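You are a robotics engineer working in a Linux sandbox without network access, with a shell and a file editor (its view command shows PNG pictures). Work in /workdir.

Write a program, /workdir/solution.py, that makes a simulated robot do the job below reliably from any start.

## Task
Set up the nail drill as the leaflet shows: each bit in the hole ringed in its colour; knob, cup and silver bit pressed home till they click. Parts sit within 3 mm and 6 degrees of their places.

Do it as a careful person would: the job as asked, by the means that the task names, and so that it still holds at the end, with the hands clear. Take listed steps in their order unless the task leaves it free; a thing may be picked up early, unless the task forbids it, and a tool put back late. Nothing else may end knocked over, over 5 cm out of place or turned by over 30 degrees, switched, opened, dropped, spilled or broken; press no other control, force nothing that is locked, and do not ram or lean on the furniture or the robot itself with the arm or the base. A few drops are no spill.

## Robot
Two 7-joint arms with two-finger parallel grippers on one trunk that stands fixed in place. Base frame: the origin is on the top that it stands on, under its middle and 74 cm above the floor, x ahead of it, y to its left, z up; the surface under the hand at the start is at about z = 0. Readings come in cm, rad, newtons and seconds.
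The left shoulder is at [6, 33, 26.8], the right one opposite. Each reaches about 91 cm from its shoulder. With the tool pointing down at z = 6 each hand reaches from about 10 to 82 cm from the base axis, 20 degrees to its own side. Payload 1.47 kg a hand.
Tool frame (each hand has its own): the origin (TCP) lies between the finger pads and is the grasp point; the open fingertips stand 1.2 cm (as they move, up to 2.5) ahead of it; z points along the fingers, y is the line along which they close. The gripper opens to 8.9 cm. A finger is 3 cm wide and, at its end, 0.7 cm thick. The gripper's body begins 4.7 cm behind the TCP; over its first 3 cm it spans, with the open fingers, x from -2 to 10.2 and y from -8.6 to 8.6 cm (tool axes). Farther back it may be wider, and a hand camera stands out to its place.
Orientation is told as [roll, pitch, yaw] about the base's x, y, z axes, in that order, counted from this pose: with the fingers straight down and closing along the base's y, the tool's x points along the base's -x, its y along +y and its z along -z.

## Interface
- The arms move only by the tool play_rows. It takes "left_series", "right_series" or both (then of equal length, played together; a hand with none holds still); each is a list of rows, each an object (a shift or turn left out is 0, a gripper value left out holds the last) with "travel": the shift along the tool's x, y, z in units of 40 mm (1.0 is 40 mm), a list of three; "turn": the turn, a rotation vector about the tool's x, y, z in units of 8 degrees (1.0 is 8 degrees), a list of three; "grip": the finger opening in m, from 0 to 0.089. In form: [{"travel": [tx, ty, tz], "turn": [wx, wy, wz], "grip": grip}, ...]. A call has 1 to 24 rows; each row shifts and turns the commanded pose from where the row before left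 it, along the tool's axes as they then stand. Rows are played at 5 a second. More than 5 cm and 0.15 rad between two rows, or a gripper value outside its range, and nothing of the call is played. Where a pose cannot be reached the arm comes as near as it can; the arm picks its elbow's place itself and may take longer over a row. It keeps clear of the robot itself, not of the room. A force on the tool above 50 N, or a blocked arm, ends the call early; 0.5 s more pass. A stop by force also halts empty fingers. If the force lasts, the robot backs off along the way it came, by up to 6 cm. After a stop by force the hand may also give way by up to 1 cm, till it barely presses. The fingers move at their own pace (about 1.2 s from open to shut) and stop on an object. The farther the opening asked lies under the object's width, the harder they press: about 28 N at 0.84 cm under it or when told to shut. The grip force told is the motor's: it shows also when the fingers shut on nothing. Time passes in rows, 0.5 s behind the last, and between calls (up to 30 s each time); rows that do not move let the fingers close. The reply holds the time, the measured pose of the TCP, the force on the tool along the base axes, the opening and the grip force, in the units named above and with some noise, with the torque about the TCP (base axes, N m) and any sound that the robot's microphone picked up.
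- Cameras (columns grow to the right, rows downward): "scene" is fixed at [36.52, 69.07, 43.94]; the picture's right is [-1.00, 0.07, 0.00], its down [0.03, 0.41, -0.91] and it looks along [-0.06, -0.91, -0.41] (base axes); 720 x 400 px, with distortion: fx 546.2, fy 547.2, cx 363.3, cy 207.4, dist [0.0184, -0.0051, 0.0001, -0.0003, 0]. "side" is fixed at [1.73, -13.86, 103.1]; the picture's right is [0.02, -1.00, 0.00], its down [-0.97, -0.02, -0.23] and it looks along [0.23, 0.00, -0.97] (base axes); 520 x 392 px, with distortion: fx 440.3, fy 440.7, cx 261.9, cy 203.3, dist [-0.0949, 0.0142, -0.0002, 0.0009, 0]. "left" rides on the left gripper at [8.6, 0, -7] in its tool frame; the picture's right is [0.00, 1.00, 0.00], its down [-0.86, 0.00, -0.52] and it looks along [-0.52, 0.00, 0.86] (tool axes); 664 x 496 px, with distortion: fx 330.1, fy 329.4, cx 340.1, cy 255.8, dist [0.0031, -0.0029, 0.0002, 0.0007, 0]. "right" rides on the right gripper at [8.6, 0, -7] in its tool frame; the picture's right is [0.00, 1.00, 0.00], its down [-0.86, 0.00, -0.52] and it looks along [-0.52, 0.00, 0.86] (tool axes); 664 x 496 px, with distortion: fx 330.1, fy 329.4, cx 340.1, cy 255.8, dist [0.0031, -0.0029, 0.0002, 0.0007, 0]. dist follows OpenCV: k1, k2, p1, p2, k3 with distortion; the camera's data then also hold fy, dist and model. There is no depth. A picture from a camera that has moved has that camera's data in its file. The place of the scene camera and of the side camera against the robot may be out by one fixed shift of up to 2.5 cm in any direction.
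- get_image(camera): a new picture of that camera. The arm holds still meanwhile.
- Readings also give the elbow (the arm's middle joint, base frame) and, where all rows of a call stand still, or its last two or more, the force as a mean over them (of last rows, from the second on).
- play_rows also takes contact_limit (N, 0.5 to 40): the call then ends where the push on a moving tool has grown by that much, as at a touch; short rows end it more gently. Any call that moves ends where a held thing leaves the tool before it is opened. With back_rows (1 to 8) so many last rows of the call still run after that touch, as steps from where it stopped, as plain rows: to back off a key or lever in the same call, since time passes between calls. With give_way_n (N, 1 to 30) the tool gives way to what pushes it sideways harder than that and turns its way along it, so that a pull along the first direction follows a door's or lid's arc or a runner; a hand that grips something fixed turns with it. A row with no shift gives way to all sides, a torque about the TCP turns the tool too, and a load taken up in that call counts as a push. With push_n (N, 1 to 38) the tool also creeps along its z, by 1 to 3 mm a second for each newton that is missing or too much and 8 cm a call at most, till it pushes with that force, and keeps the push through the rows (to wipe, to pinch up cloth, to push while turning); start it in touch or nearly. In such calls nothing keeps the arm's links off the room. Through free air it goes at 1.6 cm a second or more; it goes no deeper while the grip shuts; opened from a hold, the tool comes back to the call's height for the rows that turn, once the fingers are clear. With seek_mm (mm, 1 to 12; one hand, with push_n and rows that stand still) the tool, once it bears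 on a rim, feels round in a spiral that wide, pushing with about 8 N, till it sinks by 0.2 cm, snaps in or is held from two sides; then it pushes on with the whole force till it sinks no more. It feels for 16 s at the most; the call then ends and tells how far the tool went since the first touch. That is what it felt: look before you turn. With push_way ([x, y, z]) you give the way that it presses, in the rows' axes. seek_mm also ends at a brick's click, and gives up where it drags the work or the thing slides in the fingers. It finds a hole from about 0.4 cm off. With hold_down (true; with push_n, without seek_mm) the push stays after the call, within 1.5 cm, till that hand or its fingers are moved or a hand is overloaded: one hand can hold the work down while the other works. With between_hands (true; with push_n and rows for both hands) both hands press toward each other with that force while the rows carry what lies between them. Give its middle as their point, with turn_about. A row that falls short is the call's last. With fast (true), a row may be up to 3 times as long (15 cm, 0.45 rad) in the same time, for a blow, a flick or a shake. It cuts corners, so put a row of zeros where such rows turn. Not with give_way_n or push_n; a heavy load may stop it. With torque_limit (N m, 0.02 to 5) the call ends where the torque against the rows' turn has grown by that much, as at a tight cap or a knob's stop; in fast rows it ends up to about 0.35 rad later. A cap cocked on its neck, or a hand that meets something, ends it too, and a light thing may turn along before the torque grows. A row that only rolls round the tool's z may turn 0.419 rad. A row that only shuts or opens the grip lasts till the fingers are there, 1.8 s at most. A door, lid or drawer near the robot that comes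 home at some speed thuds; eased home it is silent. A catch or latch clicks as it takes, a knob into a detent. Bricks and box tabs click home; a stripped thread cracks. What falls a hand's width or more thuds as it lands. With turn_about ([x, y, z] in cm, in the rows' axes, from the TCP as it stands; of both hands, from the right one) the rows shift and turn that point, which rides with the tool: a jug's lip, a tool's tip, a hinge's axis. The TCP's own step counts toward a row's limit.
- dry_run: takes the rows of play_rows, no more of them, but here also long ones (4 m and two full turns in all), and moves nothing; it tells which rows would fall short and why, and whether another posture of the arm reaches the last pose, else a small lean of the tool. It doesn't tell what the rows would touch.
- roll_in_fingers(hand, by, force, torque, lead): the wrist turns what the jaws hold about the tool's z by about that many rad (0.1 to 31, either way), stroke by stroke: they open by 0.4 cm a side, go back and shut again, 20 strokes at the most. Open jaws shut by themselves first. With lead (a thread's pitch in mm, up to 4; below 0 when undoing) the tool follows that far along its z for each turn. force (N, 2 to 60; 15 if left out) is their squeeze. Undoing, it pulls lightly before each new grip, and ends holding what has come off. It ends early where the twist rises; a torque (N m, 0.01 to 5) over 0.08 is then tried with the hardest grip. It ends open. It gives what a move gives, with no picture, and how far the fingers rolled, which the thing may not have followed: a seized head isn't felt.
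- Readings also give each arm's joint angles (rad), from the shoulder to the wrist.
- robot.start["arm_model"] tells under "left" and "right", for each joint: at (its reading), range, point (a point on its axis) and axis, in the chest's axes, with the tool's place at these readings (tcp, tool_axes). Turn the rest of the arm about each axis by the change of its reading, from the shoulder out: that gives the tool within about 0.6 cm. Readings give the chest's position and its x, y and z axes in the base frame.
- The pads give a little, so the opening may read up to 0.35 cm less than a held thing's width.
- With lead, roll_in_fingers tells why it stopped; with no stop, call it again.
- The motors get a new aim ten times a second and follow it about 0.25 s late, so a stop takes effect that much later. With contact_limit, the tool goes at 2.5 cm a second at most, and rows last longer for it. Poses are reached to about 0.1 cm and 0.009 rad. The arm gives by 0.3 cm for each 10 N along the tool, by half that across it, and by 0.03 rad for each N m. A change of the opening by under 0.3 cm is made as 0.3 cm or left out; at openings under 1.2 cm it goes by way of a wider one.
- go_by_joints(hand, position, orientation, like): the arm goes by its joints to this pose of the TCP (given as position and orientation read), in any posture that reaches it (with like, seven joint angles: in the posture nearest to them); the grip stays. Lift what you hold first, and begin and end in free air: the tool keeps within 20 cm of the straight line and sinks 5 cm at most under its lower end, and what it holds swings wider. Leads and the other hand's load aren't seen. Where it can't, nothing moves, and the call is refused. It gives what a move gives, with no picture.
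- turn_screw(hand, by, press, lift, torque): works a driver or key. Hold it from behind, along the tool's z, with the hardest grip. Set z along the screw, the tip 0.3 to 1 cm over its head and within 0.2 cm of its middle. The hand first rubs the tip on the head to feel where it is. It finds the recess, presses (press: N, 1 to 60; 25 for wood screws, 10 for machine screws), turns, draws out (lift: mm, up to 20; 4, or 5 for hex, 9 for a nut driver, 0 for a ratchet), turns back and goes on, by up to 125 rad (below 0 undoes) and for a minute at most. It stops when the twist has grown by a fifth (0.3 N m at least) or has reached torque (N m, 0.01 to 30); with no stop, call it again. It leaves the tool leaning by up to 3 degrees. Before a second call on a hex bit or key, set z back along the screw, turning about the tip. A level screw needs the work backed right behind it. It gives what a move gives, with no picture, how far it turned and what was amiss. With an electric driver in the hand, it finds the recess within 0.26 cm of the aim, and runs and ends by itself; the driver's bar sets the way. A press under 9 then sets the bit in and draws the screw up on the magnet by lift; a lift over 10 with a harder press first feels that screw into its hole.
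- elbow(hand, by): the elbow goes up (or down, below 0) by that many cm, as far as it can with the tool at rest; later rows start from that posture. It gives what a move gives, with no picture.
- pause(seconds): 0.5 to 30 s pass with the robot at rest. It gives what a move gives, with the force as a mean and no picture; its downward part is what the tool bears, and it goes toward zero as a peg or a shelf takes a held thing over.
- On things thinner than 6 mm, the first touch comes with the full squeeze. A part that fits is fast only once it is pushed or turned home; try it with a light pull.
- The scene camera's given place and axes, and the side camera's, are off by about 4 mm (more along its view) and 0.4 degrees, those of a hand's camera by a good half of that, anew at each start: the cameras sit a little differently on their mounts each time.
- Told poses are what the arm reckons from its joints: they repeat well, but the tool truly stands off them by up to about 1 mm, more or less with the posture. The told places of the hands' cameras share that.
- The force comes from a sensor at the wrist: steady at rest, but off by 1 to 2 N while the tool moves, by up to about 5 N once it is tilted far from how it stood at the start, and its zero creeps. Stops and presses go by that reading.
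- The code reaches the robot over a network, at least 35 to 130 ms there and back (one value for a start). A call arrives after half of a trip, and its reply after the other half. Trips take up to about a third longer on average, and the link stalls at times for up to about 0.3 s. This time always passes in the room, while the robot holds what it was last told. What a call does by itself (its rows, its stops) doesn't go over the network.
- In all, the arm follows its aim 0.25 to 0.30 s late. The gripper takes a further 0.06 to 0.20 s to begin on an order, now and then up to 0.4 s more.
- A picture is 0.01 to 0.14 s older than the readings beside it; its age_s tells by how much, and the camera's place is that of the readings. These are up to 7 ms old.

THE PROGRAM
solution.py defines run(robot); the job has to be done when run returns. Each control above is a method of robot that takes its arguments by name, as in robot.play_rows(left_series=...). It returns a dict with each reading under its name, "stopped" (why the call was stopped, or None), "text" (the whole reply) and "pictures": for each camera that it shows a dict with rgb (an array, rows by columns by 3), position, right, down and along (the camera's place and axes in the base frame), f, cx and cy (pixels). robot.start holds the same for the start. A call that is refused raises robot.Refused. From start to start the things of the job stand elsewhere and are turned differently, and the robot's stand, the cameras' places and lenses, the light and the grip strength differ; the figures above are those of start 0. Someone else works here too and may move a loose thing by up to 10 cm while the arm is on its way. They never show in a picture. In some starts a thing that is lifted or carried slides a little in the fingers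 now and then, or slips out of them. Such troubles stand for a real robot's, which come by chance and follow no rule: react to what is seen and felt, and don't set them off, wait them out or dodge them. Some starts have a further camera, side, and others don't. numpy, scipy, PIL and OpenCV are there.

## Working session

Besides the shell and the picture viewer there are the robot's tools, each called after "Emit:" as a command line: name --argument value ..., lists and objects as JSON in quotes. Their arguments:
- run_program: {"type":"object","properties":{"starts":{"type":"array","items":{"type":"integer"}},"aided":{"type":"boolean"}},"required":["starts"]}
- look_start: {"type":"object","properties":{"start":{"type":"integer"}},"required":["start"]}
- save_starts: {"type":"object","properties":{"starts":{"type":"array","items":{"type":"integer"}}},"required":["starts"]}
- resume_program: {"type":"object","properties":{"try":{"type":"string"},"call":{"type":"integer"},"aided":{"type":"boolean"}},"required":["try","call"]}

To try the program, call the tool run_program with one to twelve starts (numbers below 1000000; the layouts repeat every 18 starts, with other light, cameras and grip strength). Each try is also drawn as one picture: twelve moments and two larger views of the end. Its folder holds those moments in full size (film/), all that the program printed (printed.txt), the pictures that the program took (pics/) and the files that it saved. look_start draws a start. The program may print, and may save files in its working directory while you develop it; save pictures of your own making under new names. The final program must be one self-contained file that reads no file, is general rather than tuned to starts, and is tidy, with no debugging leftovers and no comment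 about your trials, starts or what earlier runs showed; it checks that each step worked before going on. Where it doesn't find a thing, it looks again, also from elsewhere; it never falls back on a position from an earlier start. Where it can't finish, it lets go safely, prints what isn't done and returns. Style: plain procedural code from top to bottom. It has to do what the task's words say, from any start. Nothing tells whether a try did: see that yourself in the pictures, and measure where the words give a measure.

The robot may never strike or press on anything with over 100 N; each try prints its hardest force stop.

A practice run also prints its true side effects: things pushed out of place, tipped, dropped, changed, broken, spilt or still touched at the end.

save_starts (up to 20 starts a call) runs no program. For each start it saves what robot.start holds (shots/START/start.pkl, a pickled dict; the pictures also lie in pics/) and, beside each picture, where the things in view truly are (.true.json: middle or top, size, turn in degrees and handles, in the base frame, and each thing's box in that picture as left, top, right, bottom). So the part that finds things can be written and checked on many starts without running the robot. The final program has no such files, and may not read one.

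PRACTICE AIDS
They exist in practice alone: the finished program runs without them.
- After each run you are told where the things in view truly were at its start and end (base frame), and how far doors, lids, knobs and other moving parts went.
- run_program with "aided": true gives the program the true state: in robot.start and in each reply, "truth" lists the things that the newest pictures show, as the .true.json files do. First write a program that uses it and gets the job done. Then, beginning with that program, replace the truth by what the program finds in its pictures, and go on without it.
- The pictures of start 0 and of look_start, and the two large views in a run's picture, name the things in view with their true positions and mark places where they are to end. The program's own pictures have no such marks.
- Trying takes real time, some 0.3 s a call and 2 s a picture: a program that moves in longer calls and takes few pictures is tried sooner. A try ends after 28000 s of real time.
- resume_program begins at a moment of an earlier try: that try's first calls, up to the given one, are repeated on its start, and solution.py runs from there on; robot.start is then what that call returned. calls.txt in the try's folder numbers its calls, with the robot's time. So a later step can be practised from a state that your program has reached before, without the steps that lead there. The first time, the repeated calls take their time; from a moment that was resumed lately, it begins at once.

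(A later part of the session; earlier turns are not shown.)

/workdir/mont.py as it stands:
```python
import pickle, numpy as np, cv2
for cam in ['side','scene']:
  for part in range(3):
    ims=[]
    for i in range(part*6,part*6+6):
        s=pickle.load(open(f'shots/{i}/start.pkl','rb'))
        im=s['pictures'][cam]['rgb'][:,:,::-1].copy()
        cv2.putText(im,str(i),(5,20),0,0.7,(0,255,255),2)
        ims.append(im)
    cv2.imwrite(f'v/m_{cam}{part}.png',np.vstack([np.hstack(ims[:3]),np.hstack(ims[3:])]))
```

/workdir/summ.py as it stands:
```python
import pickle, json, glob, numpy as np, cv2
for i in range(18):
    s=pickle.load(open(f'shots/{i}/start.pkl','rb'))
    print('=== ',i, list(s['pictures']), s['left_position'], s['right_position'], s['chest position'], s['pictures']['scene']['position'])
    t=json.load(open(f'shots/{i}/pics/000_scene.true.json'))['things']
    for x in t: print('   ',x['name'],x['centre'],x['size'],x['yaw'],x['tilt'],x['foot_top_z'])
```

View /workdir/v/a.png

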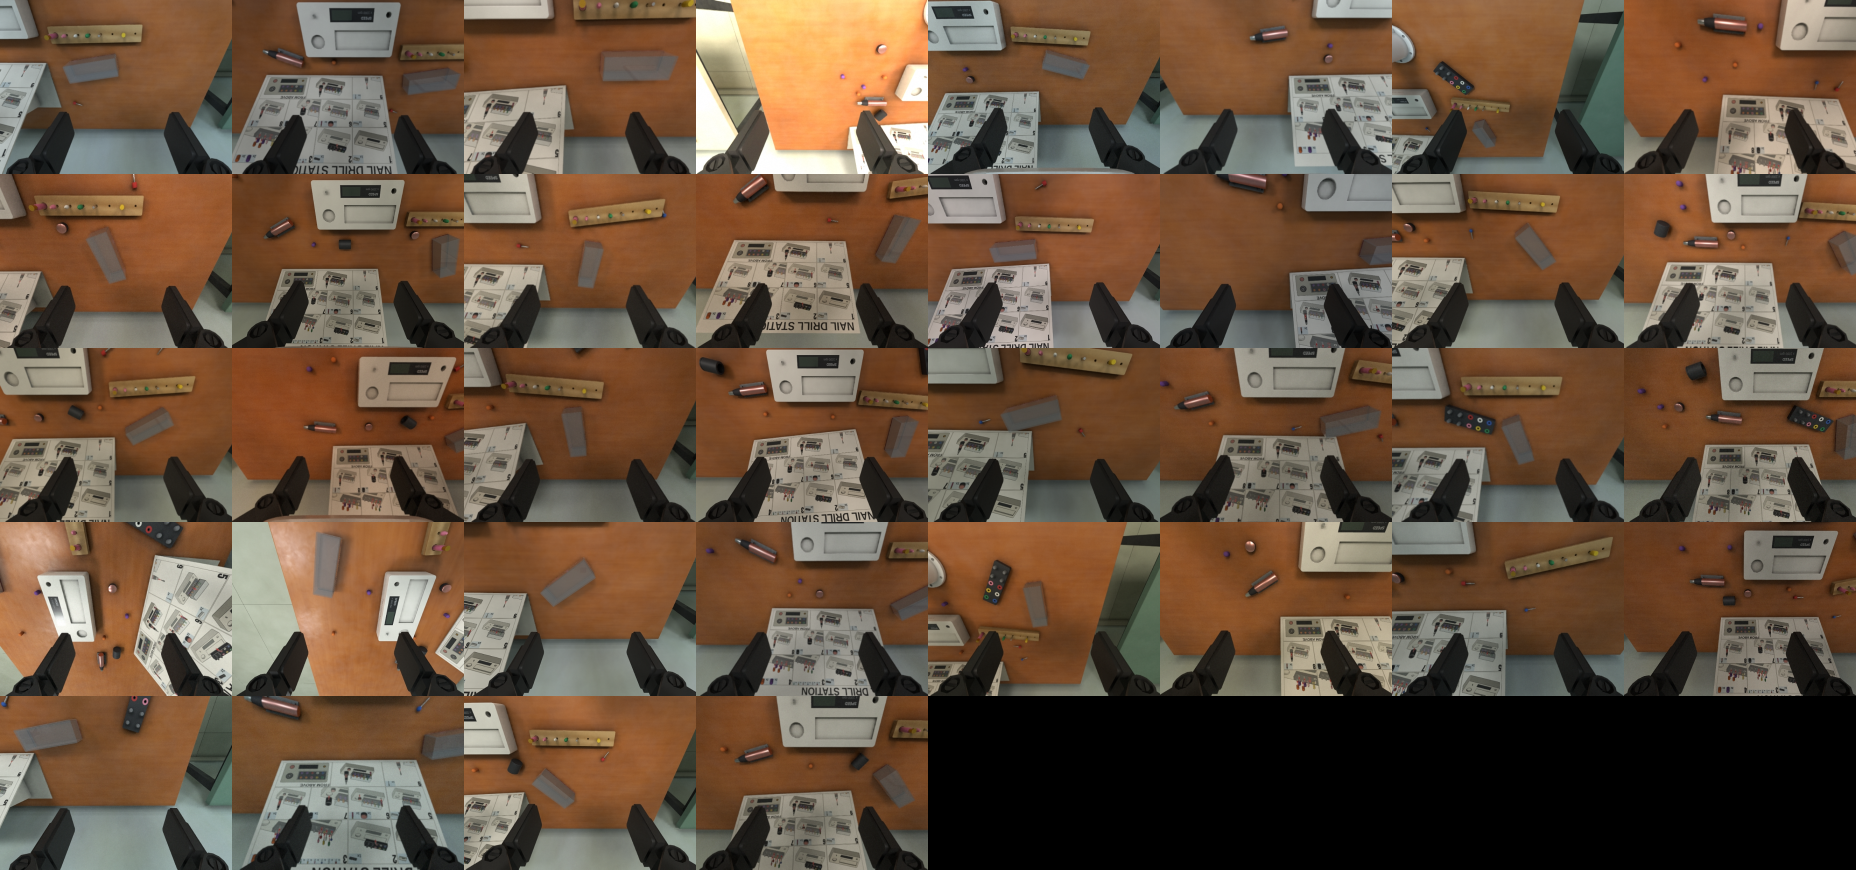

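```bash
cd /workdir; ls; ls dev runs v | head -100; cat dev/p1_kin.py; cat dev/base.py; cat dev/rect.py; cat dev/mont.py
```

```text
dev
mont.py
pics
runs
shots
solution.py
start0
summ.py
v
dev:
base.py
e1.py
e2.py
e3.py
e4.py
mont.py
p1_kin.py
rect.py

runs:
002_start12
003_start0
004_start0
005_start0
006_start10
006_start13
006_start17
006_start7

v:
a.png
b.png
c.png
d.png
leaf0.png
leaf1.png
leaf2.png
leaf3.png
leaf4.png
leaf5.png
m_scene0.png
m_scene1.png
m_scene2.png
m_side0.png
m_side1.png
m_side2.png
"""Sets up the nail drill station as its leaflet shows. Lengths are in cm, angles in rad."""
import cv2
import numpy as np
from scipy import ndimage
from scipy.spatial.transform import Rotation

HANDS = ("left", "right")
X, Y, Z = np.eye(3)
TOOL_DOWN = np.diag([-1.0, 1.0, -1.0])
OPEN = 8.9
W = {}


# ---------------------------------------------------------------- geometry

def unit(v):
    return v / np.linalg.norm(v, axis=-1, keepdims=True)


def rot(vector):
    return Rotation.from_rotvec(vector).as_matrix()


def frame(place=(0, 0, 0), turn=(0, 0, 0)):
    """A pose from a place and a rotation vector or matrix."""
    pose = np.eye(4)
    pose[:3, :3] = rot(turn) if np.ndim(turn) == 1 else turn
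    pose[:3, 3] = place
    return pose


def axis_frame(place, axis):
    """A pose whose z is the axis and whose y is level."""
    z = unit(np.asarray(axis, float))
    y = unit(np.cross(Z, z)) if abs(z[2]) < 0.999 else unit(np.cross(z, X))
    return frame(place, np.column_stack([np.cross(y, z), y, z]))


def inv(pose):
    return np.linalg.inv(pose)


def apply(pose, points):
    return np.asarray(points, float) @ np.swapaxes(pose[..., :3, :3], -1, -2) + (
        pose[:3, 3] if pose.ndim == 2 else pose[:, None, :3, 3])


def shifted(pose, shift):
    pose = pose.copy()
    pose[..., :3, 3] += shift
    return pose


def turn_between(a, b):
    return Rotation.from_matrix(b[..., :3, :3] @ np.swapaxes(a[..., :3, :3], -1, -2)).as_rotvec()


def between(a, b, share):
    return frame(a[:3, 3] + share * (b[:3, 3] - a[:3, 3]), rot(share * turn_between(a, b)) @ a[:3, :3])


def yaw_of(pose):
    return np.arctan2(pose[1, 0], pose[0, 0])


def wrap(angle):
    return (angle + np.pi) % (2 * np.pi) - np.pi


# ---------------------------------------------------------------- the arms

# Balls that cover an upright arm: link, place from the shoulder, radius.
ARM_BALLS = np.array([
    (1, 0, 0, -7, 5), (1, 0, 0, 0, 5), (1, 0, 4, 0, 5),
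    (2, 0, 8, 0, 5), (2, 0, 8, 7, 5), (2, 0, 8, 13, 5), (2, 0, 4, 13, 5), (2, 0, 0, 14, 5),
    (3, 0, 0, 19, 4.8), (3, 2, 0, 24, 4.8), (3, 5.2, 0, 29.3, 5), (3, 5.2, 3, 29.3, 5),
    (4, 5.2, 7, 29.3, 4.8), (4, 1.5, 7, 34, 4.8), (4, -2.5, 6, 39, 4.8), (4, -2.5, 1, 40, 4.8),
    (4, -2.5, 0, 45, 4.6), (5, -2.5, 0, 50, 4.4), (5, -2.5, 4, 54, 3.8), (5, -2.5, 6.5, 59, 3.6),
    (5, -2.5, 6, 63.5, 4.2), (6, -2.5, 0, 63.5, 4.6), (6, -6.5, 0, 63.5, 4.6), (6, -10.1, 0, 61, 4.4),
    (6, -10.1, 0, 65, 4.4), (6, -10.1, 0, 69, 4.4)])
# Balls that cover the gripper's body and its camera, in the tool frame.
BODY_BALLS = np.array(
    [(0, 0, -16, 4.4), (0, 1.6, -12, 4), (0, -1.6, -12, 4)]
    + [(0, y, -8, 3.2) for y in (-2.7, 0, 2.7)] + [(0, y, -6.2, 1.9) for y in (-3.6, 0, 3.6)]
    + [(-4.4, y, z, 1.9) for y in (-1, 1) for z in (-9, -12)]
    + [(8.6, 0, -7, 2.0), (9.6, 0, -8.6, 2.0), (6.5, 0, -9.5, 1.1), (4.6, 0, -10.7, 1.1)])


def fingertip(width):
    """How far the fingertips stand ahead of the TCP at an opening."""
    return np.sqrt(30.25 - (width / 2 - 0.9) ** 2) - 2.98


def hand_balls(width):
    """Balls that cover the hand at an opening, in the tool frame; the fingers come last."""
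    tip, y = fingertip(width), width / 2
    finger = [(x, y + 0.33, tip - z, 0.33) for x in (-1.25, -0.62, 0, 0.62, 1.25) for z in (0.33, 1.0, 1.8, 2.7, 3.6)]
    finger += [(x, y + 0.85, tip - z, 0.5) for x in (-0.4, 0.4) for z in (1.3, 2.2, 3.2)]
    finger += [(x, y + 1.2, tip - 4.8, 0.9) for x in (-0.7, 0.7)]
    finger += [(0, y + 2.8, tip - 6.0, 1.2), (0, 5.0 + 0.42 * width * (1 - width / 33), tip - 7.4, 1.3)]
    finger = np.array(finger)
    return np.vstack([BODY_BALLS, finger, finger * (1, -1, 1, 1)])


def link_poses(hand, q):
    """How each link stands against the upright arm, for many postures at once."""
    arm = W["arm"][hand]
    q = np.atleast_2d(q)
    step = np.tile(np.eye(4), (len(q), 7, 1, 1))
    step[..., :3, :3] += np.sin(q)[..., None, None] * arm["k"] + (1 - np.cos(q))[..., None, None] * arm["kk"]
    step[..., :3, 3] = arm["point"] - (step[..., :3, :3] @ arm["point"][..., None])[..., 0]
    for i in range(1, 7):
        step[:, i] = step[:, i - 1] @ step[:, i]
    return step


def read_arms(start):
    """Turns the told arm model back to the upright posture."""
    W["arm"] = {}
    for hand in HANDS:
        told = start["arm_model"][hand]
        axis, point = unit(np.array(told["axis"])), np.array(told["point"]) + start["chest position"]
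        tool = frame(np.add(told["tcp"], start["chest position"]),
                     Rotation.from_matrix(np.transpose(told["tool_axes"])).as_matrix())
        for i in range(7):
            back = frame(point[i]) @ frame(turn=-told["at"][i] * axis[i]) @ frame(-point[i])
            axis[i + 1:], point[i + 1:] = axis[i + 1:] @ back[:3, :3].T, apply(back, point[i + 1:])
            tool = back @ tool
        k = np.array([np.cross(np.eye(3), a) for a in axis])
        W["arm"][hand] = dict(axis=axis, point=point, tool=tool, k=k, kk=k @ k, range=np.array(told["range"]).T)


def tool_poses(hand, q):
    return link_poses(hand, q)[:, 6] @ W["arm"][hand]["tool"]


def arm_balls(hand, links):
    centres = np.c_[ARM_BALLS[:, 1:4] + W["arm"][hand]["point"][0], np.ones(len(ARM_BALLS))]
    return (links[:, ARM_BALLS[:, 0].astype(int) - 1] @ centres[..., None])[..., :3, 0]
import time, pickle
import numpy as np, cv2
from scipy.spatial.transform import Rotation as Rot
R0 = np.diag([-1.0, 1.0, -1.0])
S = {}
def rotm(rpy): return Rot.from_euler('xyz', rpy).as_matrix() @ R0
def pose(h): return np.array(S['r'][h+'_position'],float), rotm(S['r'][h+'_orientation'])
def rows_to(p,R,p1,R1,step=4.0,ang=0.13,grip=None):
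    rv=Rot.from_matrix(R.T@R1).as_rotvec()
    n=max(1,int(np.ceil(max(np.linalg.norm(p1-p)/step,np.linalg.norm(rv)/ang))))
    rows=[]
    for i in range(n):
        Ri=R@Rot.from_rotvec(rv*i/n).as_matrix()
        r={'travel':list(map(float,Ri.T@(p1-p)/n/4)),'turn':list(map(float,rv/n/np.radians(8)))}
        if grip is not None: r['grip']=grip
        rows.append(r)
    return rows
def play(h,rows,**kw):
    for i in range(0,len(rows),24):
        t=time.time()
        S['r']=S['robot'].play_rows(**{h+'_series':rows[i:i+24]},**kw)
        if S['r']['stopped']: print('STOP',S['r']['stopped']); break
    return S['r']
def move(h,p1,R1=None,step=4.0,ang=0.13,grip=None,**kw):
    p,R=pose(h)
    if R1 is None: R1=R
    p1=np.array(p1,float)
    r=play(h,rows_to(p,R,p1,R1,step,ang,grip),**kw)
    p,R=pose(h)
    print('move',h,p1.round(2),'err',(p-p1).round(2),np.degrees(Rot.from_matrix(R@R1.T).as_rotvec()).round(2),'F',r[h+'_contact_force'],'w',r[h+'_width'],'t',r['clock'],list(r.get('pictures',{})))
    return r
CAMP=np.array([8.6,0,-7.0])
def cam_pose(c,along,down_hint):
    a=np.array(along,float);a/=np.linalg.norm(a)
    d=np.array(down_hint,float);d-=a*(a@d);d/=np.linalg.norm(d)
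    r=np.cross(d,a)
    Ct=np.array([[0,1,0],[-0.8558,0,-0.5173],[-0.5173,0,0.8558]]).T
    R=np.array([r,d,a]).T@Ct.T
    R=Rot.from_matrix(R).as_matrix()
    return np.array(c)-R@CAMP,R
def snap(h,name):
    r=S['robot'].get_image(camera=h)
    p=dict(r['pictures'][h])
    pickle.dump(p,open(name+'.pkl','wb'))
    cv2.imwrite(name+'.png',p['rgb'][:,:,::-1])
    return r
def view(h,tgt,dist,el,az,name,up=6):
    # camera looks along azimuth az (deg), el below the horizon
    e,a=np.radians(el),np.radians(az)
    n=np.array([np.cos(e)*np.cos(a),np.cos(e)*np.sin(a),-np.sin(e)])
    dn=np.array([np.sin(e)*np.cos(a),np.sin(e)*np.sin(a),np.cos(e)])
    p,R=cam_pose(np.array(tgt,float)-n*dist,n,dn)
    p0,_=pose(h)
    if up:
        z=max(p0[2],p[2],12)+up*0
        if z>p0[2]+0.5: move(h,[p0[0],p0[1],z])
        move(h,[p[0],p[1],z],R)
    move(h,p,R)
    snap(h,name)
def fk(h,q):
    m=S['robot'].start['arm_model'][h]
    R=np.eye(3);t=np.zeros(3);ax=[];pt=[]
    for i in range(7):
        a=np.array(m['axis'][i]);a=a/np.linalg.norm(a);p=np.array(m['point'][i])
        ax.append(R@a);pt.append(R@p+t)
        Ri=Rot.from_rotvec(a*(q[i]-m['at'][i])).as_matrix()
        t=t+R@(p-Ri@p);R=R@Ri
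    return R@m['tcp']+t+[0,0,26.8],R@np.array(m['tool_axes']).T,np.array(ax),np.array(pt)+[0,0,26.8]
def ik(h,p,R,q):
    q=np.array(q,float)
    for it in range(100):
        p0,R0_,ax,pt=fk(h,q)
        e=np.r_[p-p0,20*Rot.from_matrix(R@R0_.T).as_rotvec()]
        J=np.vstack([np.cross(ax,p0-pt).T,20*ax.T])
        dq=J.T@np.linalg.solve(J@J.T+np.eye(6),e)
        q+=dq*min(1,0.3/np.abs(dq).max())
        if np.abs(e).max()<1e-3:break
    return q
def rpy(R): return list(map(float,Rot.from_matrix(R@R0).as_euler('xyz')))
import pickle,numpy as np,cv2
def load(f): return pickle.load(open(f,'rb'))
def proj(p,X):
    X=np.asarray(X,float)-p['position']
    z=X@p['along'];x=X@p['right']/z;y=X@p['down']/z
    k=p['dist'];r2=x*x+y*y;g=1+k[0]*r2+k[1]*r2*r2
    xd=x*g+2*k[2]*x*y+k[3]*(r2+2*x*x);yd=y*g+k[2]*(r2+2*y*y)+2*k[3]*x*y
    return np.stack([xd*p['f']+p['cx'],yd*p['fy']+p['cy']],-1)
def rect(p,o,u,v,ur,vr,s=60,grid=1,gam=0.6):
    a,b=np.meshgrid(np.arange(ur[0],ur[1],1/s),np.arange(vr[0],vr[1],1/s))
    X=np.array(o,float)+a[...,None]*np.array(u,float)+b[...,None]*np.array(v,float)
    uv=proj(p,X).astype(np.float32)
    im=cv2.remap(p['rgb'][:,:,::-1].copy(),uv[...,0],uv[...,1],cv2.INTER_CUBIC)
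    im=np.clip(255*(im/255.)**gam,0,255).astype(np.uint8)
    ov=im.copy()
    for x in np.arange(np.ceil(ur[0]/grid)*grid,ur[1],grid):
        c=int(round((x-ur[0])*s));cv2.line(ov,(c,0),(c,im.shape[0]),(255,255,0),1);cv2.putText(im,f'{x:g}',(c+2,12),0,0.4,(0,255,255),1)
    for y in np.arange(np.ceil(vr[0]/grid)*grid,vr[1],grid):
        c=int(round((y-vr[0])*s));cv2.line(ov,(0,c),(im.shape[1],c),(255,255,0),1);cv2.putText(im,f'{y:g}',(2,c+12),0,0.4,(0,255,255),1)
    return cv2.addWeighted(im,0.7,ov,0.3,0)
def grid(ims,c,out):
    H=max(i.shape[0] for i in ims);W=max(i.shape[1] for i in ims)
    ims=[np.pad(i,((0,H-i.shape[0]),(0,W-i.shape[1]),(0,0))) for i in ims]
    while len(ims)%c: ims.append(ims[0]*0)
    cv2.imwrite(out,np.vstack([np.hstack(ims[i:i+c]) for i in range(0,len(ims),c)]))
def ray(p,u,v):
    K=np.array([[p['f'],0,p['cx']],[0,p['fy'],p['cy']],[0,0,1]])
    x,y=cv2.undistortPoints(np.array([[[u,v]]],float),K,np.array(p['dist']))[0,0]
    d=p['right']*x+p['down']*y+p['along'];return p['position'],d/np.linalg.norm(d)
def tri(rs):
    A=sum(np.eye(3)-np.outer(d,d) for o,d in rs);b=sum((np.eye(3)-np.outer(d,d))@o for o,d in rs);return np.linalg.solve(A,b)
def crop(p,u,v,h=40,s=6,gam=0.7):
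    im=cv2.getRectSubPix(p['rgb'][:,:,::-1].copy(),(2*h,2*h),(u,v))
    im=cv2.resize(im,None,fx=s,fy=s,interpolation=cv2.INTER_CUBIC)
    return np.clip(255*(im/255.)**gam,0,255).astype(np.uint8)
import sys,cv2,numpy as np
# mont.py out cols scale files...
out=sys.argv[1];c=int(sys.argv[2]);s=float(sys.argv[3]);fs=sys.argv[4:]
ims=[]
for f in fs:
    im=cv2.imread(f)
    im=np.clip(255*(im/255.)**0.75,0,255).astype(np.uint8)
    im=cv2.resize(im,None,fx=s,fy=s,interpolation=cv2.INTER_CUBIC if s>1 else cv2.INTER_AREA)
    cv2.putText(im,f.split('/')[-1][:-4],(4,14),0,0.5,(0,255,255),1);ims.append(im)
H=max(i.shape[0] for i in ims);W=max(i.shape[1] for i in ims)
ims=[np.pad(i,((0,H-i.shape[0]),(0,W-i.shape[1]),(0,0))) for i in ims]
while len(ims)%c: ims.append(ims[0]*0)
cv2.imwrite(out,np.vstack([np.hstack(ims[i:i+c]) for i in range(0,len(ims),c)]))
```

View /workdir/start0/pics/000_scene.png

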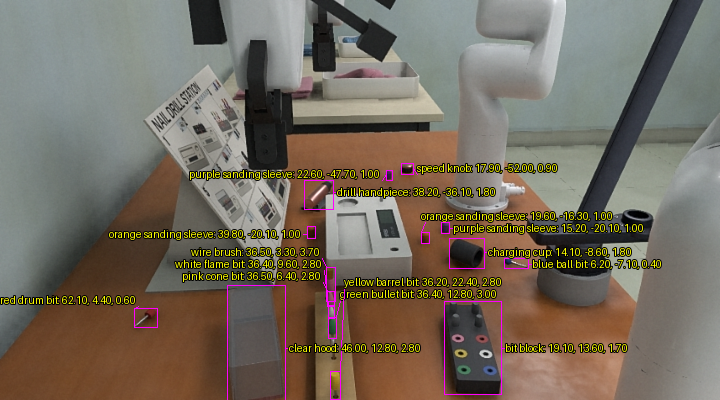

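View /workdir/start0/pics/000_side.png

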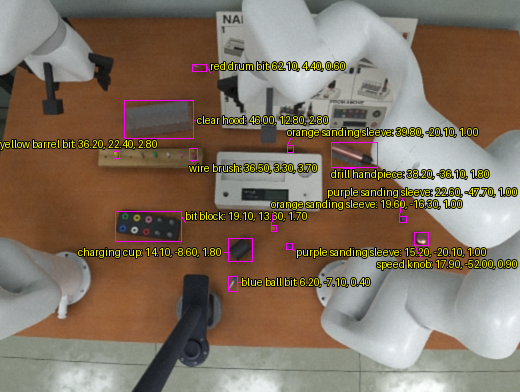

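```bash
cd /workdir; python summ.py 2>/dev/null | head -80; ls runs/003_start0 runs/004_start0; python dev/mont.py v/a.png 3 0.8 runs/004_start0/{base_top,base_a,base_b,hp_top,hp_a,hp_b,knob_a,sleeve_a,cup_a}.png; python dev/mont.py v/b.png 3 0.8 runs/004_start0/{rack_top,rack_a,rack_b,hood_a,hood_b,red_a,block_top,block_a,cup_b}.png
```

```text
===  0 ['scene', 'right', 'left', 'side'] [41.12, 21.27, 31.12] [36.42, -14.4, 32.48] [-0.01, -0.01, 26.8] [36.52 69.07 43.94]
    bit block [19.1, 13.6, 1.7] [15.0, 5.0, 3.4] -96.0 0 [0.0, 3.4]
    green bullet bit [36.4, 12.8, 3.0] [1.0, 1.0, 4.7] 91.0 3 [0.6, 5.3]
    yellow barrel bit [36.2, 22.4, 2.8] [1.0, 1.0, 4.4] 91.0 3 [0.6, 5.0]
    pink cone bit [36.5, 6.4, 2.8] [0.9, 0.9, 4.3] 91.0 3 [0.6, 4.9]
    blue ball bit [6.2, -7.1, 0.4] [1.1, 1.1, 3.7] 63.0 82 [-0.4, 1.2]
    white flame bit [36.4, 9.6, 2.8] [0.8, 0.8, 4.4] 91.0 3 [0.6, 5.0]
    red drum bit [62.1, 4.4, 0.6] [1.2, 1.2, 3.7] -24.0 90 [0.0, 1.2]
    wire brush [36.5, 3.3, 3.7] [1.2, 1.2, 6.2] 91.0 0 [0.6, 6.8]
    orange sanding sleeve [39.8, -20.1, 1.0] [1.3, 1.3, 1.9] 155.0 0 [0.0, 1.9]
    orange sanding sleeve [19.6, -16.3, 1.0] [1.3, 1.3, 1.9] 48.0 0 [0.0, 1.9]
    purple sanding sleeve [15.2, -20.1, 1.0] [1.3, 1.3, 1.9] 161.0 0 [0.0, 1.9]
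    purple sanding sleeve [22.6, -47.7, 1.0] [1.3, 1.3, 1.9] 38.0 0 [0.0, 1.9]
    clear hood [46.0, 12.8, 2.8] [15.7, 5.7, 5.5] -81.0 0 [0.0, 5.5]
    drill handpiece [38.2, -36.1, 1.8] [2.4, 2.4, 12.0] -21.0 90 [0.4, 3.2]
    speed knob [17.9, -52.0, 0.9] [2.8, 2.8, 1.7] 120.0 0 [0.0, 1.7]
    charging cup [14.1, -8.6, 1.8] [3.6, 3.6, 4.4] -48.0 90 [0.0, 3.6]
===  1 ['scene', 'right', 'left', 'side'] [45.81, -6.38, 23.27] [18.64, -70.98, 34.14] [-0.0, -0.0, 26.79] [  -7.05 -113.15   51.31]
    bit block [4.5, -18.0, 1.7] [15.0, 5.0, 3.4] 136.0 0 [0.0, 3.4]
    green bullet bit [34.9, 3.1, 3.0] [1.0, 1.0, 4.7] 91.0 3 [0.6, 5.3]
    yellow barrel bit [34.7, 12.7, 2.8] [1.0, 1.0, 4.4] 91.0 3 [0.6, 5.0]
    pink cone bit [35.0, -3.3, 2.8] [0.9, 0.9, 4.3] 91.0 3 [0.6, 4.9]
    white flame bit [34.9, -0.1, 2.8] [0.8, 0.8, 4.4] 91.0 3 [0.6, 5.0]
    red drum bit [24.8, 7.4, 0.6] [1.2, 1.2, 3.7] 15.0 90 [0.0, 1.2]
    wire brush [35.0, -6.4, 3.7] [1.2, 1.2, 6.2] 91.0 0 [0.6, 6.8]
    orange sanding sleeve [36.4, -52.9, 1.0] [1.3, 1.3, 1.9] 13.0 0 [0.0, 1.9]
    orange sanding sleeve [28.8, -44.5, 1.0] [1.3, 1.3, 1.9] 81.0 0 [0.0, 1.9]
    purple sanding sleeve [33.1, -51.4, 1.0] [1.3, 1.3, 1.9] 111.0 0 [0.0, 1.9]
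    purple sanding sleeve [28.5, -60.3, 1.0] [1.3, 1.3, 1.9] -76.0 0 [0.0, 1.9]
    clear hood [46.8, 6.2, 2.8] [15.7, 5.7, 5.5] 91.0 0 [0.0, 5.5]
    drill handpiece [40.5, -46.9, 1.8] [2.4, 2.4, 12.0] -1.0 90 [0.4, 3.2]
    speed knob [18.5, -48.6, 0.9] [2.8, 2.8, 1.7] 57.0 0 [0.0, 1.7]
    charging cup [47.5, -41.0, 1.8] [3.6, 3.6, 4.4] 150.0 90 [0.0, 3.6]
    silver carbide bit [34.8, 6.3, 2.7] [0.7, 0.7, 4.1] 91.0 3 [0.6, 4.7]
===  2 ['scene', 'right', 'left', 'side'] [37.19, 52.25, 36.34] [46.28, 2.29, 35.26] [0.02, -0.01, 26.79] [ -1.65 120.08  31.38]
    bit block [13.7, 63.5, 1.7] [15.0, 5.0, 3.4] 97.0 0 [0.0, 3.4]
    green bullet bit [33.2, 51.6, 3.0] [1.0, 1.0, 4.7] 87.0 3 [0.6, 5.3]
    yellow barrel bit [33.7, 61.2, 2.8] [1.0, 1.0, 4.4] 87.0 3 [0.6, 5.0]
    pink cone bit [32.8, 45.2, 2.8] [0.9, 0.9, 4.3] 87.0 3 [0.6, 4.9]
    blue ball bit [14.7, 39.8, 0.4] [1.1, 1.1, 3.7] 3.0 82 [-0.4, 1.2]
    white flame bit [33.0, 48.4, 2.8] [0.8, 0.8, 4.4] 87.0 3 [0.6, 5.0]
    red drum bit [20.6, 58.3, 0.6] [1.2, 1.2, 3.7] -49.0 90 [0.0, 1.2]
    wire brush [32.6, 42.1, 3.7] [1.2, 1.2, 6.2] 87.0 0 [0.6, 6.8]
    orange sanding sleeve [25.8, 5.6, 1.0] [1.3, 1.3, 1.9] -92.0 0 [0.0, 1.9]
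    purple sanding sleeve [45.1, 19.9, 1.0] [1.3, 1.3, 1.9] 99.0 0 [0.0, 1.9]
    clear hood [42.7, 58.6, 2.8] [15.7, 5.7, 5.5] 74.0 0 [0.0, 5.5]
    drill handpiece [41.8, -0.9, 1.8] [2.4, 2.4, 12.0] 8.0 90 [0.4, 3.2]
    speed knob [49.6, 20.2, 0.9] [2.8, 2.8, 1.7] 28.0 0 [0.0, 1.7]
    charging cup [18.7, 27.5, 1.8] [3.6, 3.6, 4.4] 26.0 90 [0.0, 3.6]
    silver carbide bit [33.4, 54.8, 2.7] [0.7, 0.7, 4.1] 87.0 3 [0.6, 4.7]
    handpiece rest [41.6, 0.5, 0.7] [8.0, 4.0, 1.3] -82.0 0 [0.0, 1.3]
===  3 ['scene', 'right', 'left', 'side'] [6.79, 73.07, 36.09] [39.05, 3.15, 27.89] [0.0, -0.01, 26.8] [ 32.13 -61.21  44.99]
    bit block [19.0, 50.8, 1.7] [15.0, 5.0, 3.4] -137.0 0 [0.0, 3.4]
    green bullet bit [31.9, 57.9, 3.0] [1.0, 1.0, 4.7] 83.0 3 [0.6, 5.3]
    yellow barrel bit [33.1, 67.4, 2.8] [1.0, 1.0, 4.4] 83.0 3 [0.6, 5.0]
    pink cone bit [31.2, 51.5, 2.8] [0.9, 0.9, 4.3] 83.0 3 [0.6, 4.9]
    blue ball bit [49.8, 28.2, 0.4] [1.1, 1.1, 3.7] -81.0 82 [-0.4, 1.2]
    white flame bit [31.5, 54.7, 2.8] [0.8, 0.8, 4.4] 83.0 3 [0.6, 5.0]
    red drum bit [49.8, 36.1, 0.6] [1.2, 1.2, 3.7] 77.0 90 [0.0, 1.2]
    wire brush [30.8, 48.5, 3.7] [1.2, 1.2, 6.2] 83.0 0 [0.6, 6.8]
    orange sanding sleeve [42.2, 0.9, 1.0] [1.3, 1.3, 1.9] 25.0 0 [0.0, 1.9]
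    orange sanding sleeve [36.5, -14.8, 1.0] [1.3, 1.3, 1.9] -168.0 0 [0.0, 1.9]
    purple sanding sleeve [47.2, -9.1, 1.0] [1.3, 1.3, 1.9] -87.0 0 [0.0, 1.9]
    purple sanding sleeve [31.9, 7.8, 1.0] [1.3, 1.3, 1.9] 8.0 0 [0.0, 1.9]
    clear hood [50.5, 59.6, 2.8] [15.7, 5.7, 5.5] -161.0 0 [0.0, 5.5]
    drill handpiece [31.4, -1.8, 1.8] [2.4, 2.4, 12.0] -5.0 90 [0.4, 3.2]
    speed knob [18.6, 9.2, 0.9] [2.8, 2.8, 1.7] 169.0 0 [0.0, 1.7]
    charging cup [8.6, 3.0, 1.8] [3.6, 3.6, 4.4] 24.0 90 [0.0, 3.6]
===  4 ['scene', 'right', 'left', 'side'] [40.64, 22.13, 26.6] [35.39, -16.69, 35.22] [-0.0, 0.02, 26.8] [22.33 69.77 47.54]
    bit block [18.0, 13.1, 1.7] [15.0, 5.0, 3.4] -90.0 0 [0.0, 3.4]
    green bullet bit [34.5, 13.3, 3.0] [1.0, 1.0, 4.7] 90.0 3 [0.6, 5.3]
    yellow barrel bit [34.5, 22.9, 2.8] [1.0, 1.0, 4.4] 90.0 3 [0.6, 5.0]
    pink cone bit [34.5, 6.9, 2.8] [0.9, 0.9, 4.3] 90.0 3 [0.6, 4.9]
    blue ball bit [10.6, -10.9, 0.4] [1.1, 1.1, 3.7] 88.0 83 [-0.5, 1.3]
    white flame bit [34.5, 10.1, 2.8] [0.8, 0.8, 4.4] 90.0 3 [0.6, 5.0]
    red drum bit [28.9, 25.6, 0.6] [1.2, 1.2, 3.7] 100.0 90 [0.0, 1.2]
    wire brush [34.5, 3.8, 3.7] [1.2, 1.2, 6.2] 90.0 0 [0.6, 6.8]
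    orange sanding sleeve [22.4, -50.9, 1.0] [1.3, 1.3, 1.9] 59.0 0 [0.0, 1.9]
    orange sanding sleeve [15.2, -19.4, 1.0] [1.3, 1.3, 1.9] 12.0 0 [0.0, 1.9]
    purple sanding sleeve [43.8, -31.1, 1.0] [1.3, 1.3, 1.9] -147.0 0 [0.0, 1.9]
runs/003_start0:
calls.txt
film
film.png
leaf0.pkl
leaf0.png
leaf1.pkl
leaf1.png
leaf2.pkl
leaf2.png
leaf3.pkl
leaf3.png
leaf4.pkl
leaf4.png
leaf5.pkl
leaf5.png
pics
printed.txt
solution.py

runs/004_start0:
base_a.pkl
base_a.png
base_b.pkl
base_b.png
base_c.pkl
base_c.png
base_d.pkl
base_d.png
base_top.pkl
base_top.png
block_a.pkl
block_a.png
block_b.pkl
block_b.png
block_top.pkl
block_top.png
calls.txt
cup_a.pkl
cup_a.png
cup_b.pkl
cup_b.png
film
film.png
hood_a.pkl
hood_a.png
hood_b.pkl
hood_b.png
hp_a.pkl
hp_a.png
hp_b.pkl
hp_b.png
hp_c.pkl
hp_c.png
hp_top.pkl
hp_top.png
knob_a.pkl
knob_a.png
pics
printed.txt
rack_a.pkl
rack_a.png
rack_b.pkl
rack_b.png
rack_top.pkl
rack_top.png
red_a.pkl
red_a.png
sleeve_a.pkl
sleeve_a.png
solution.py
```

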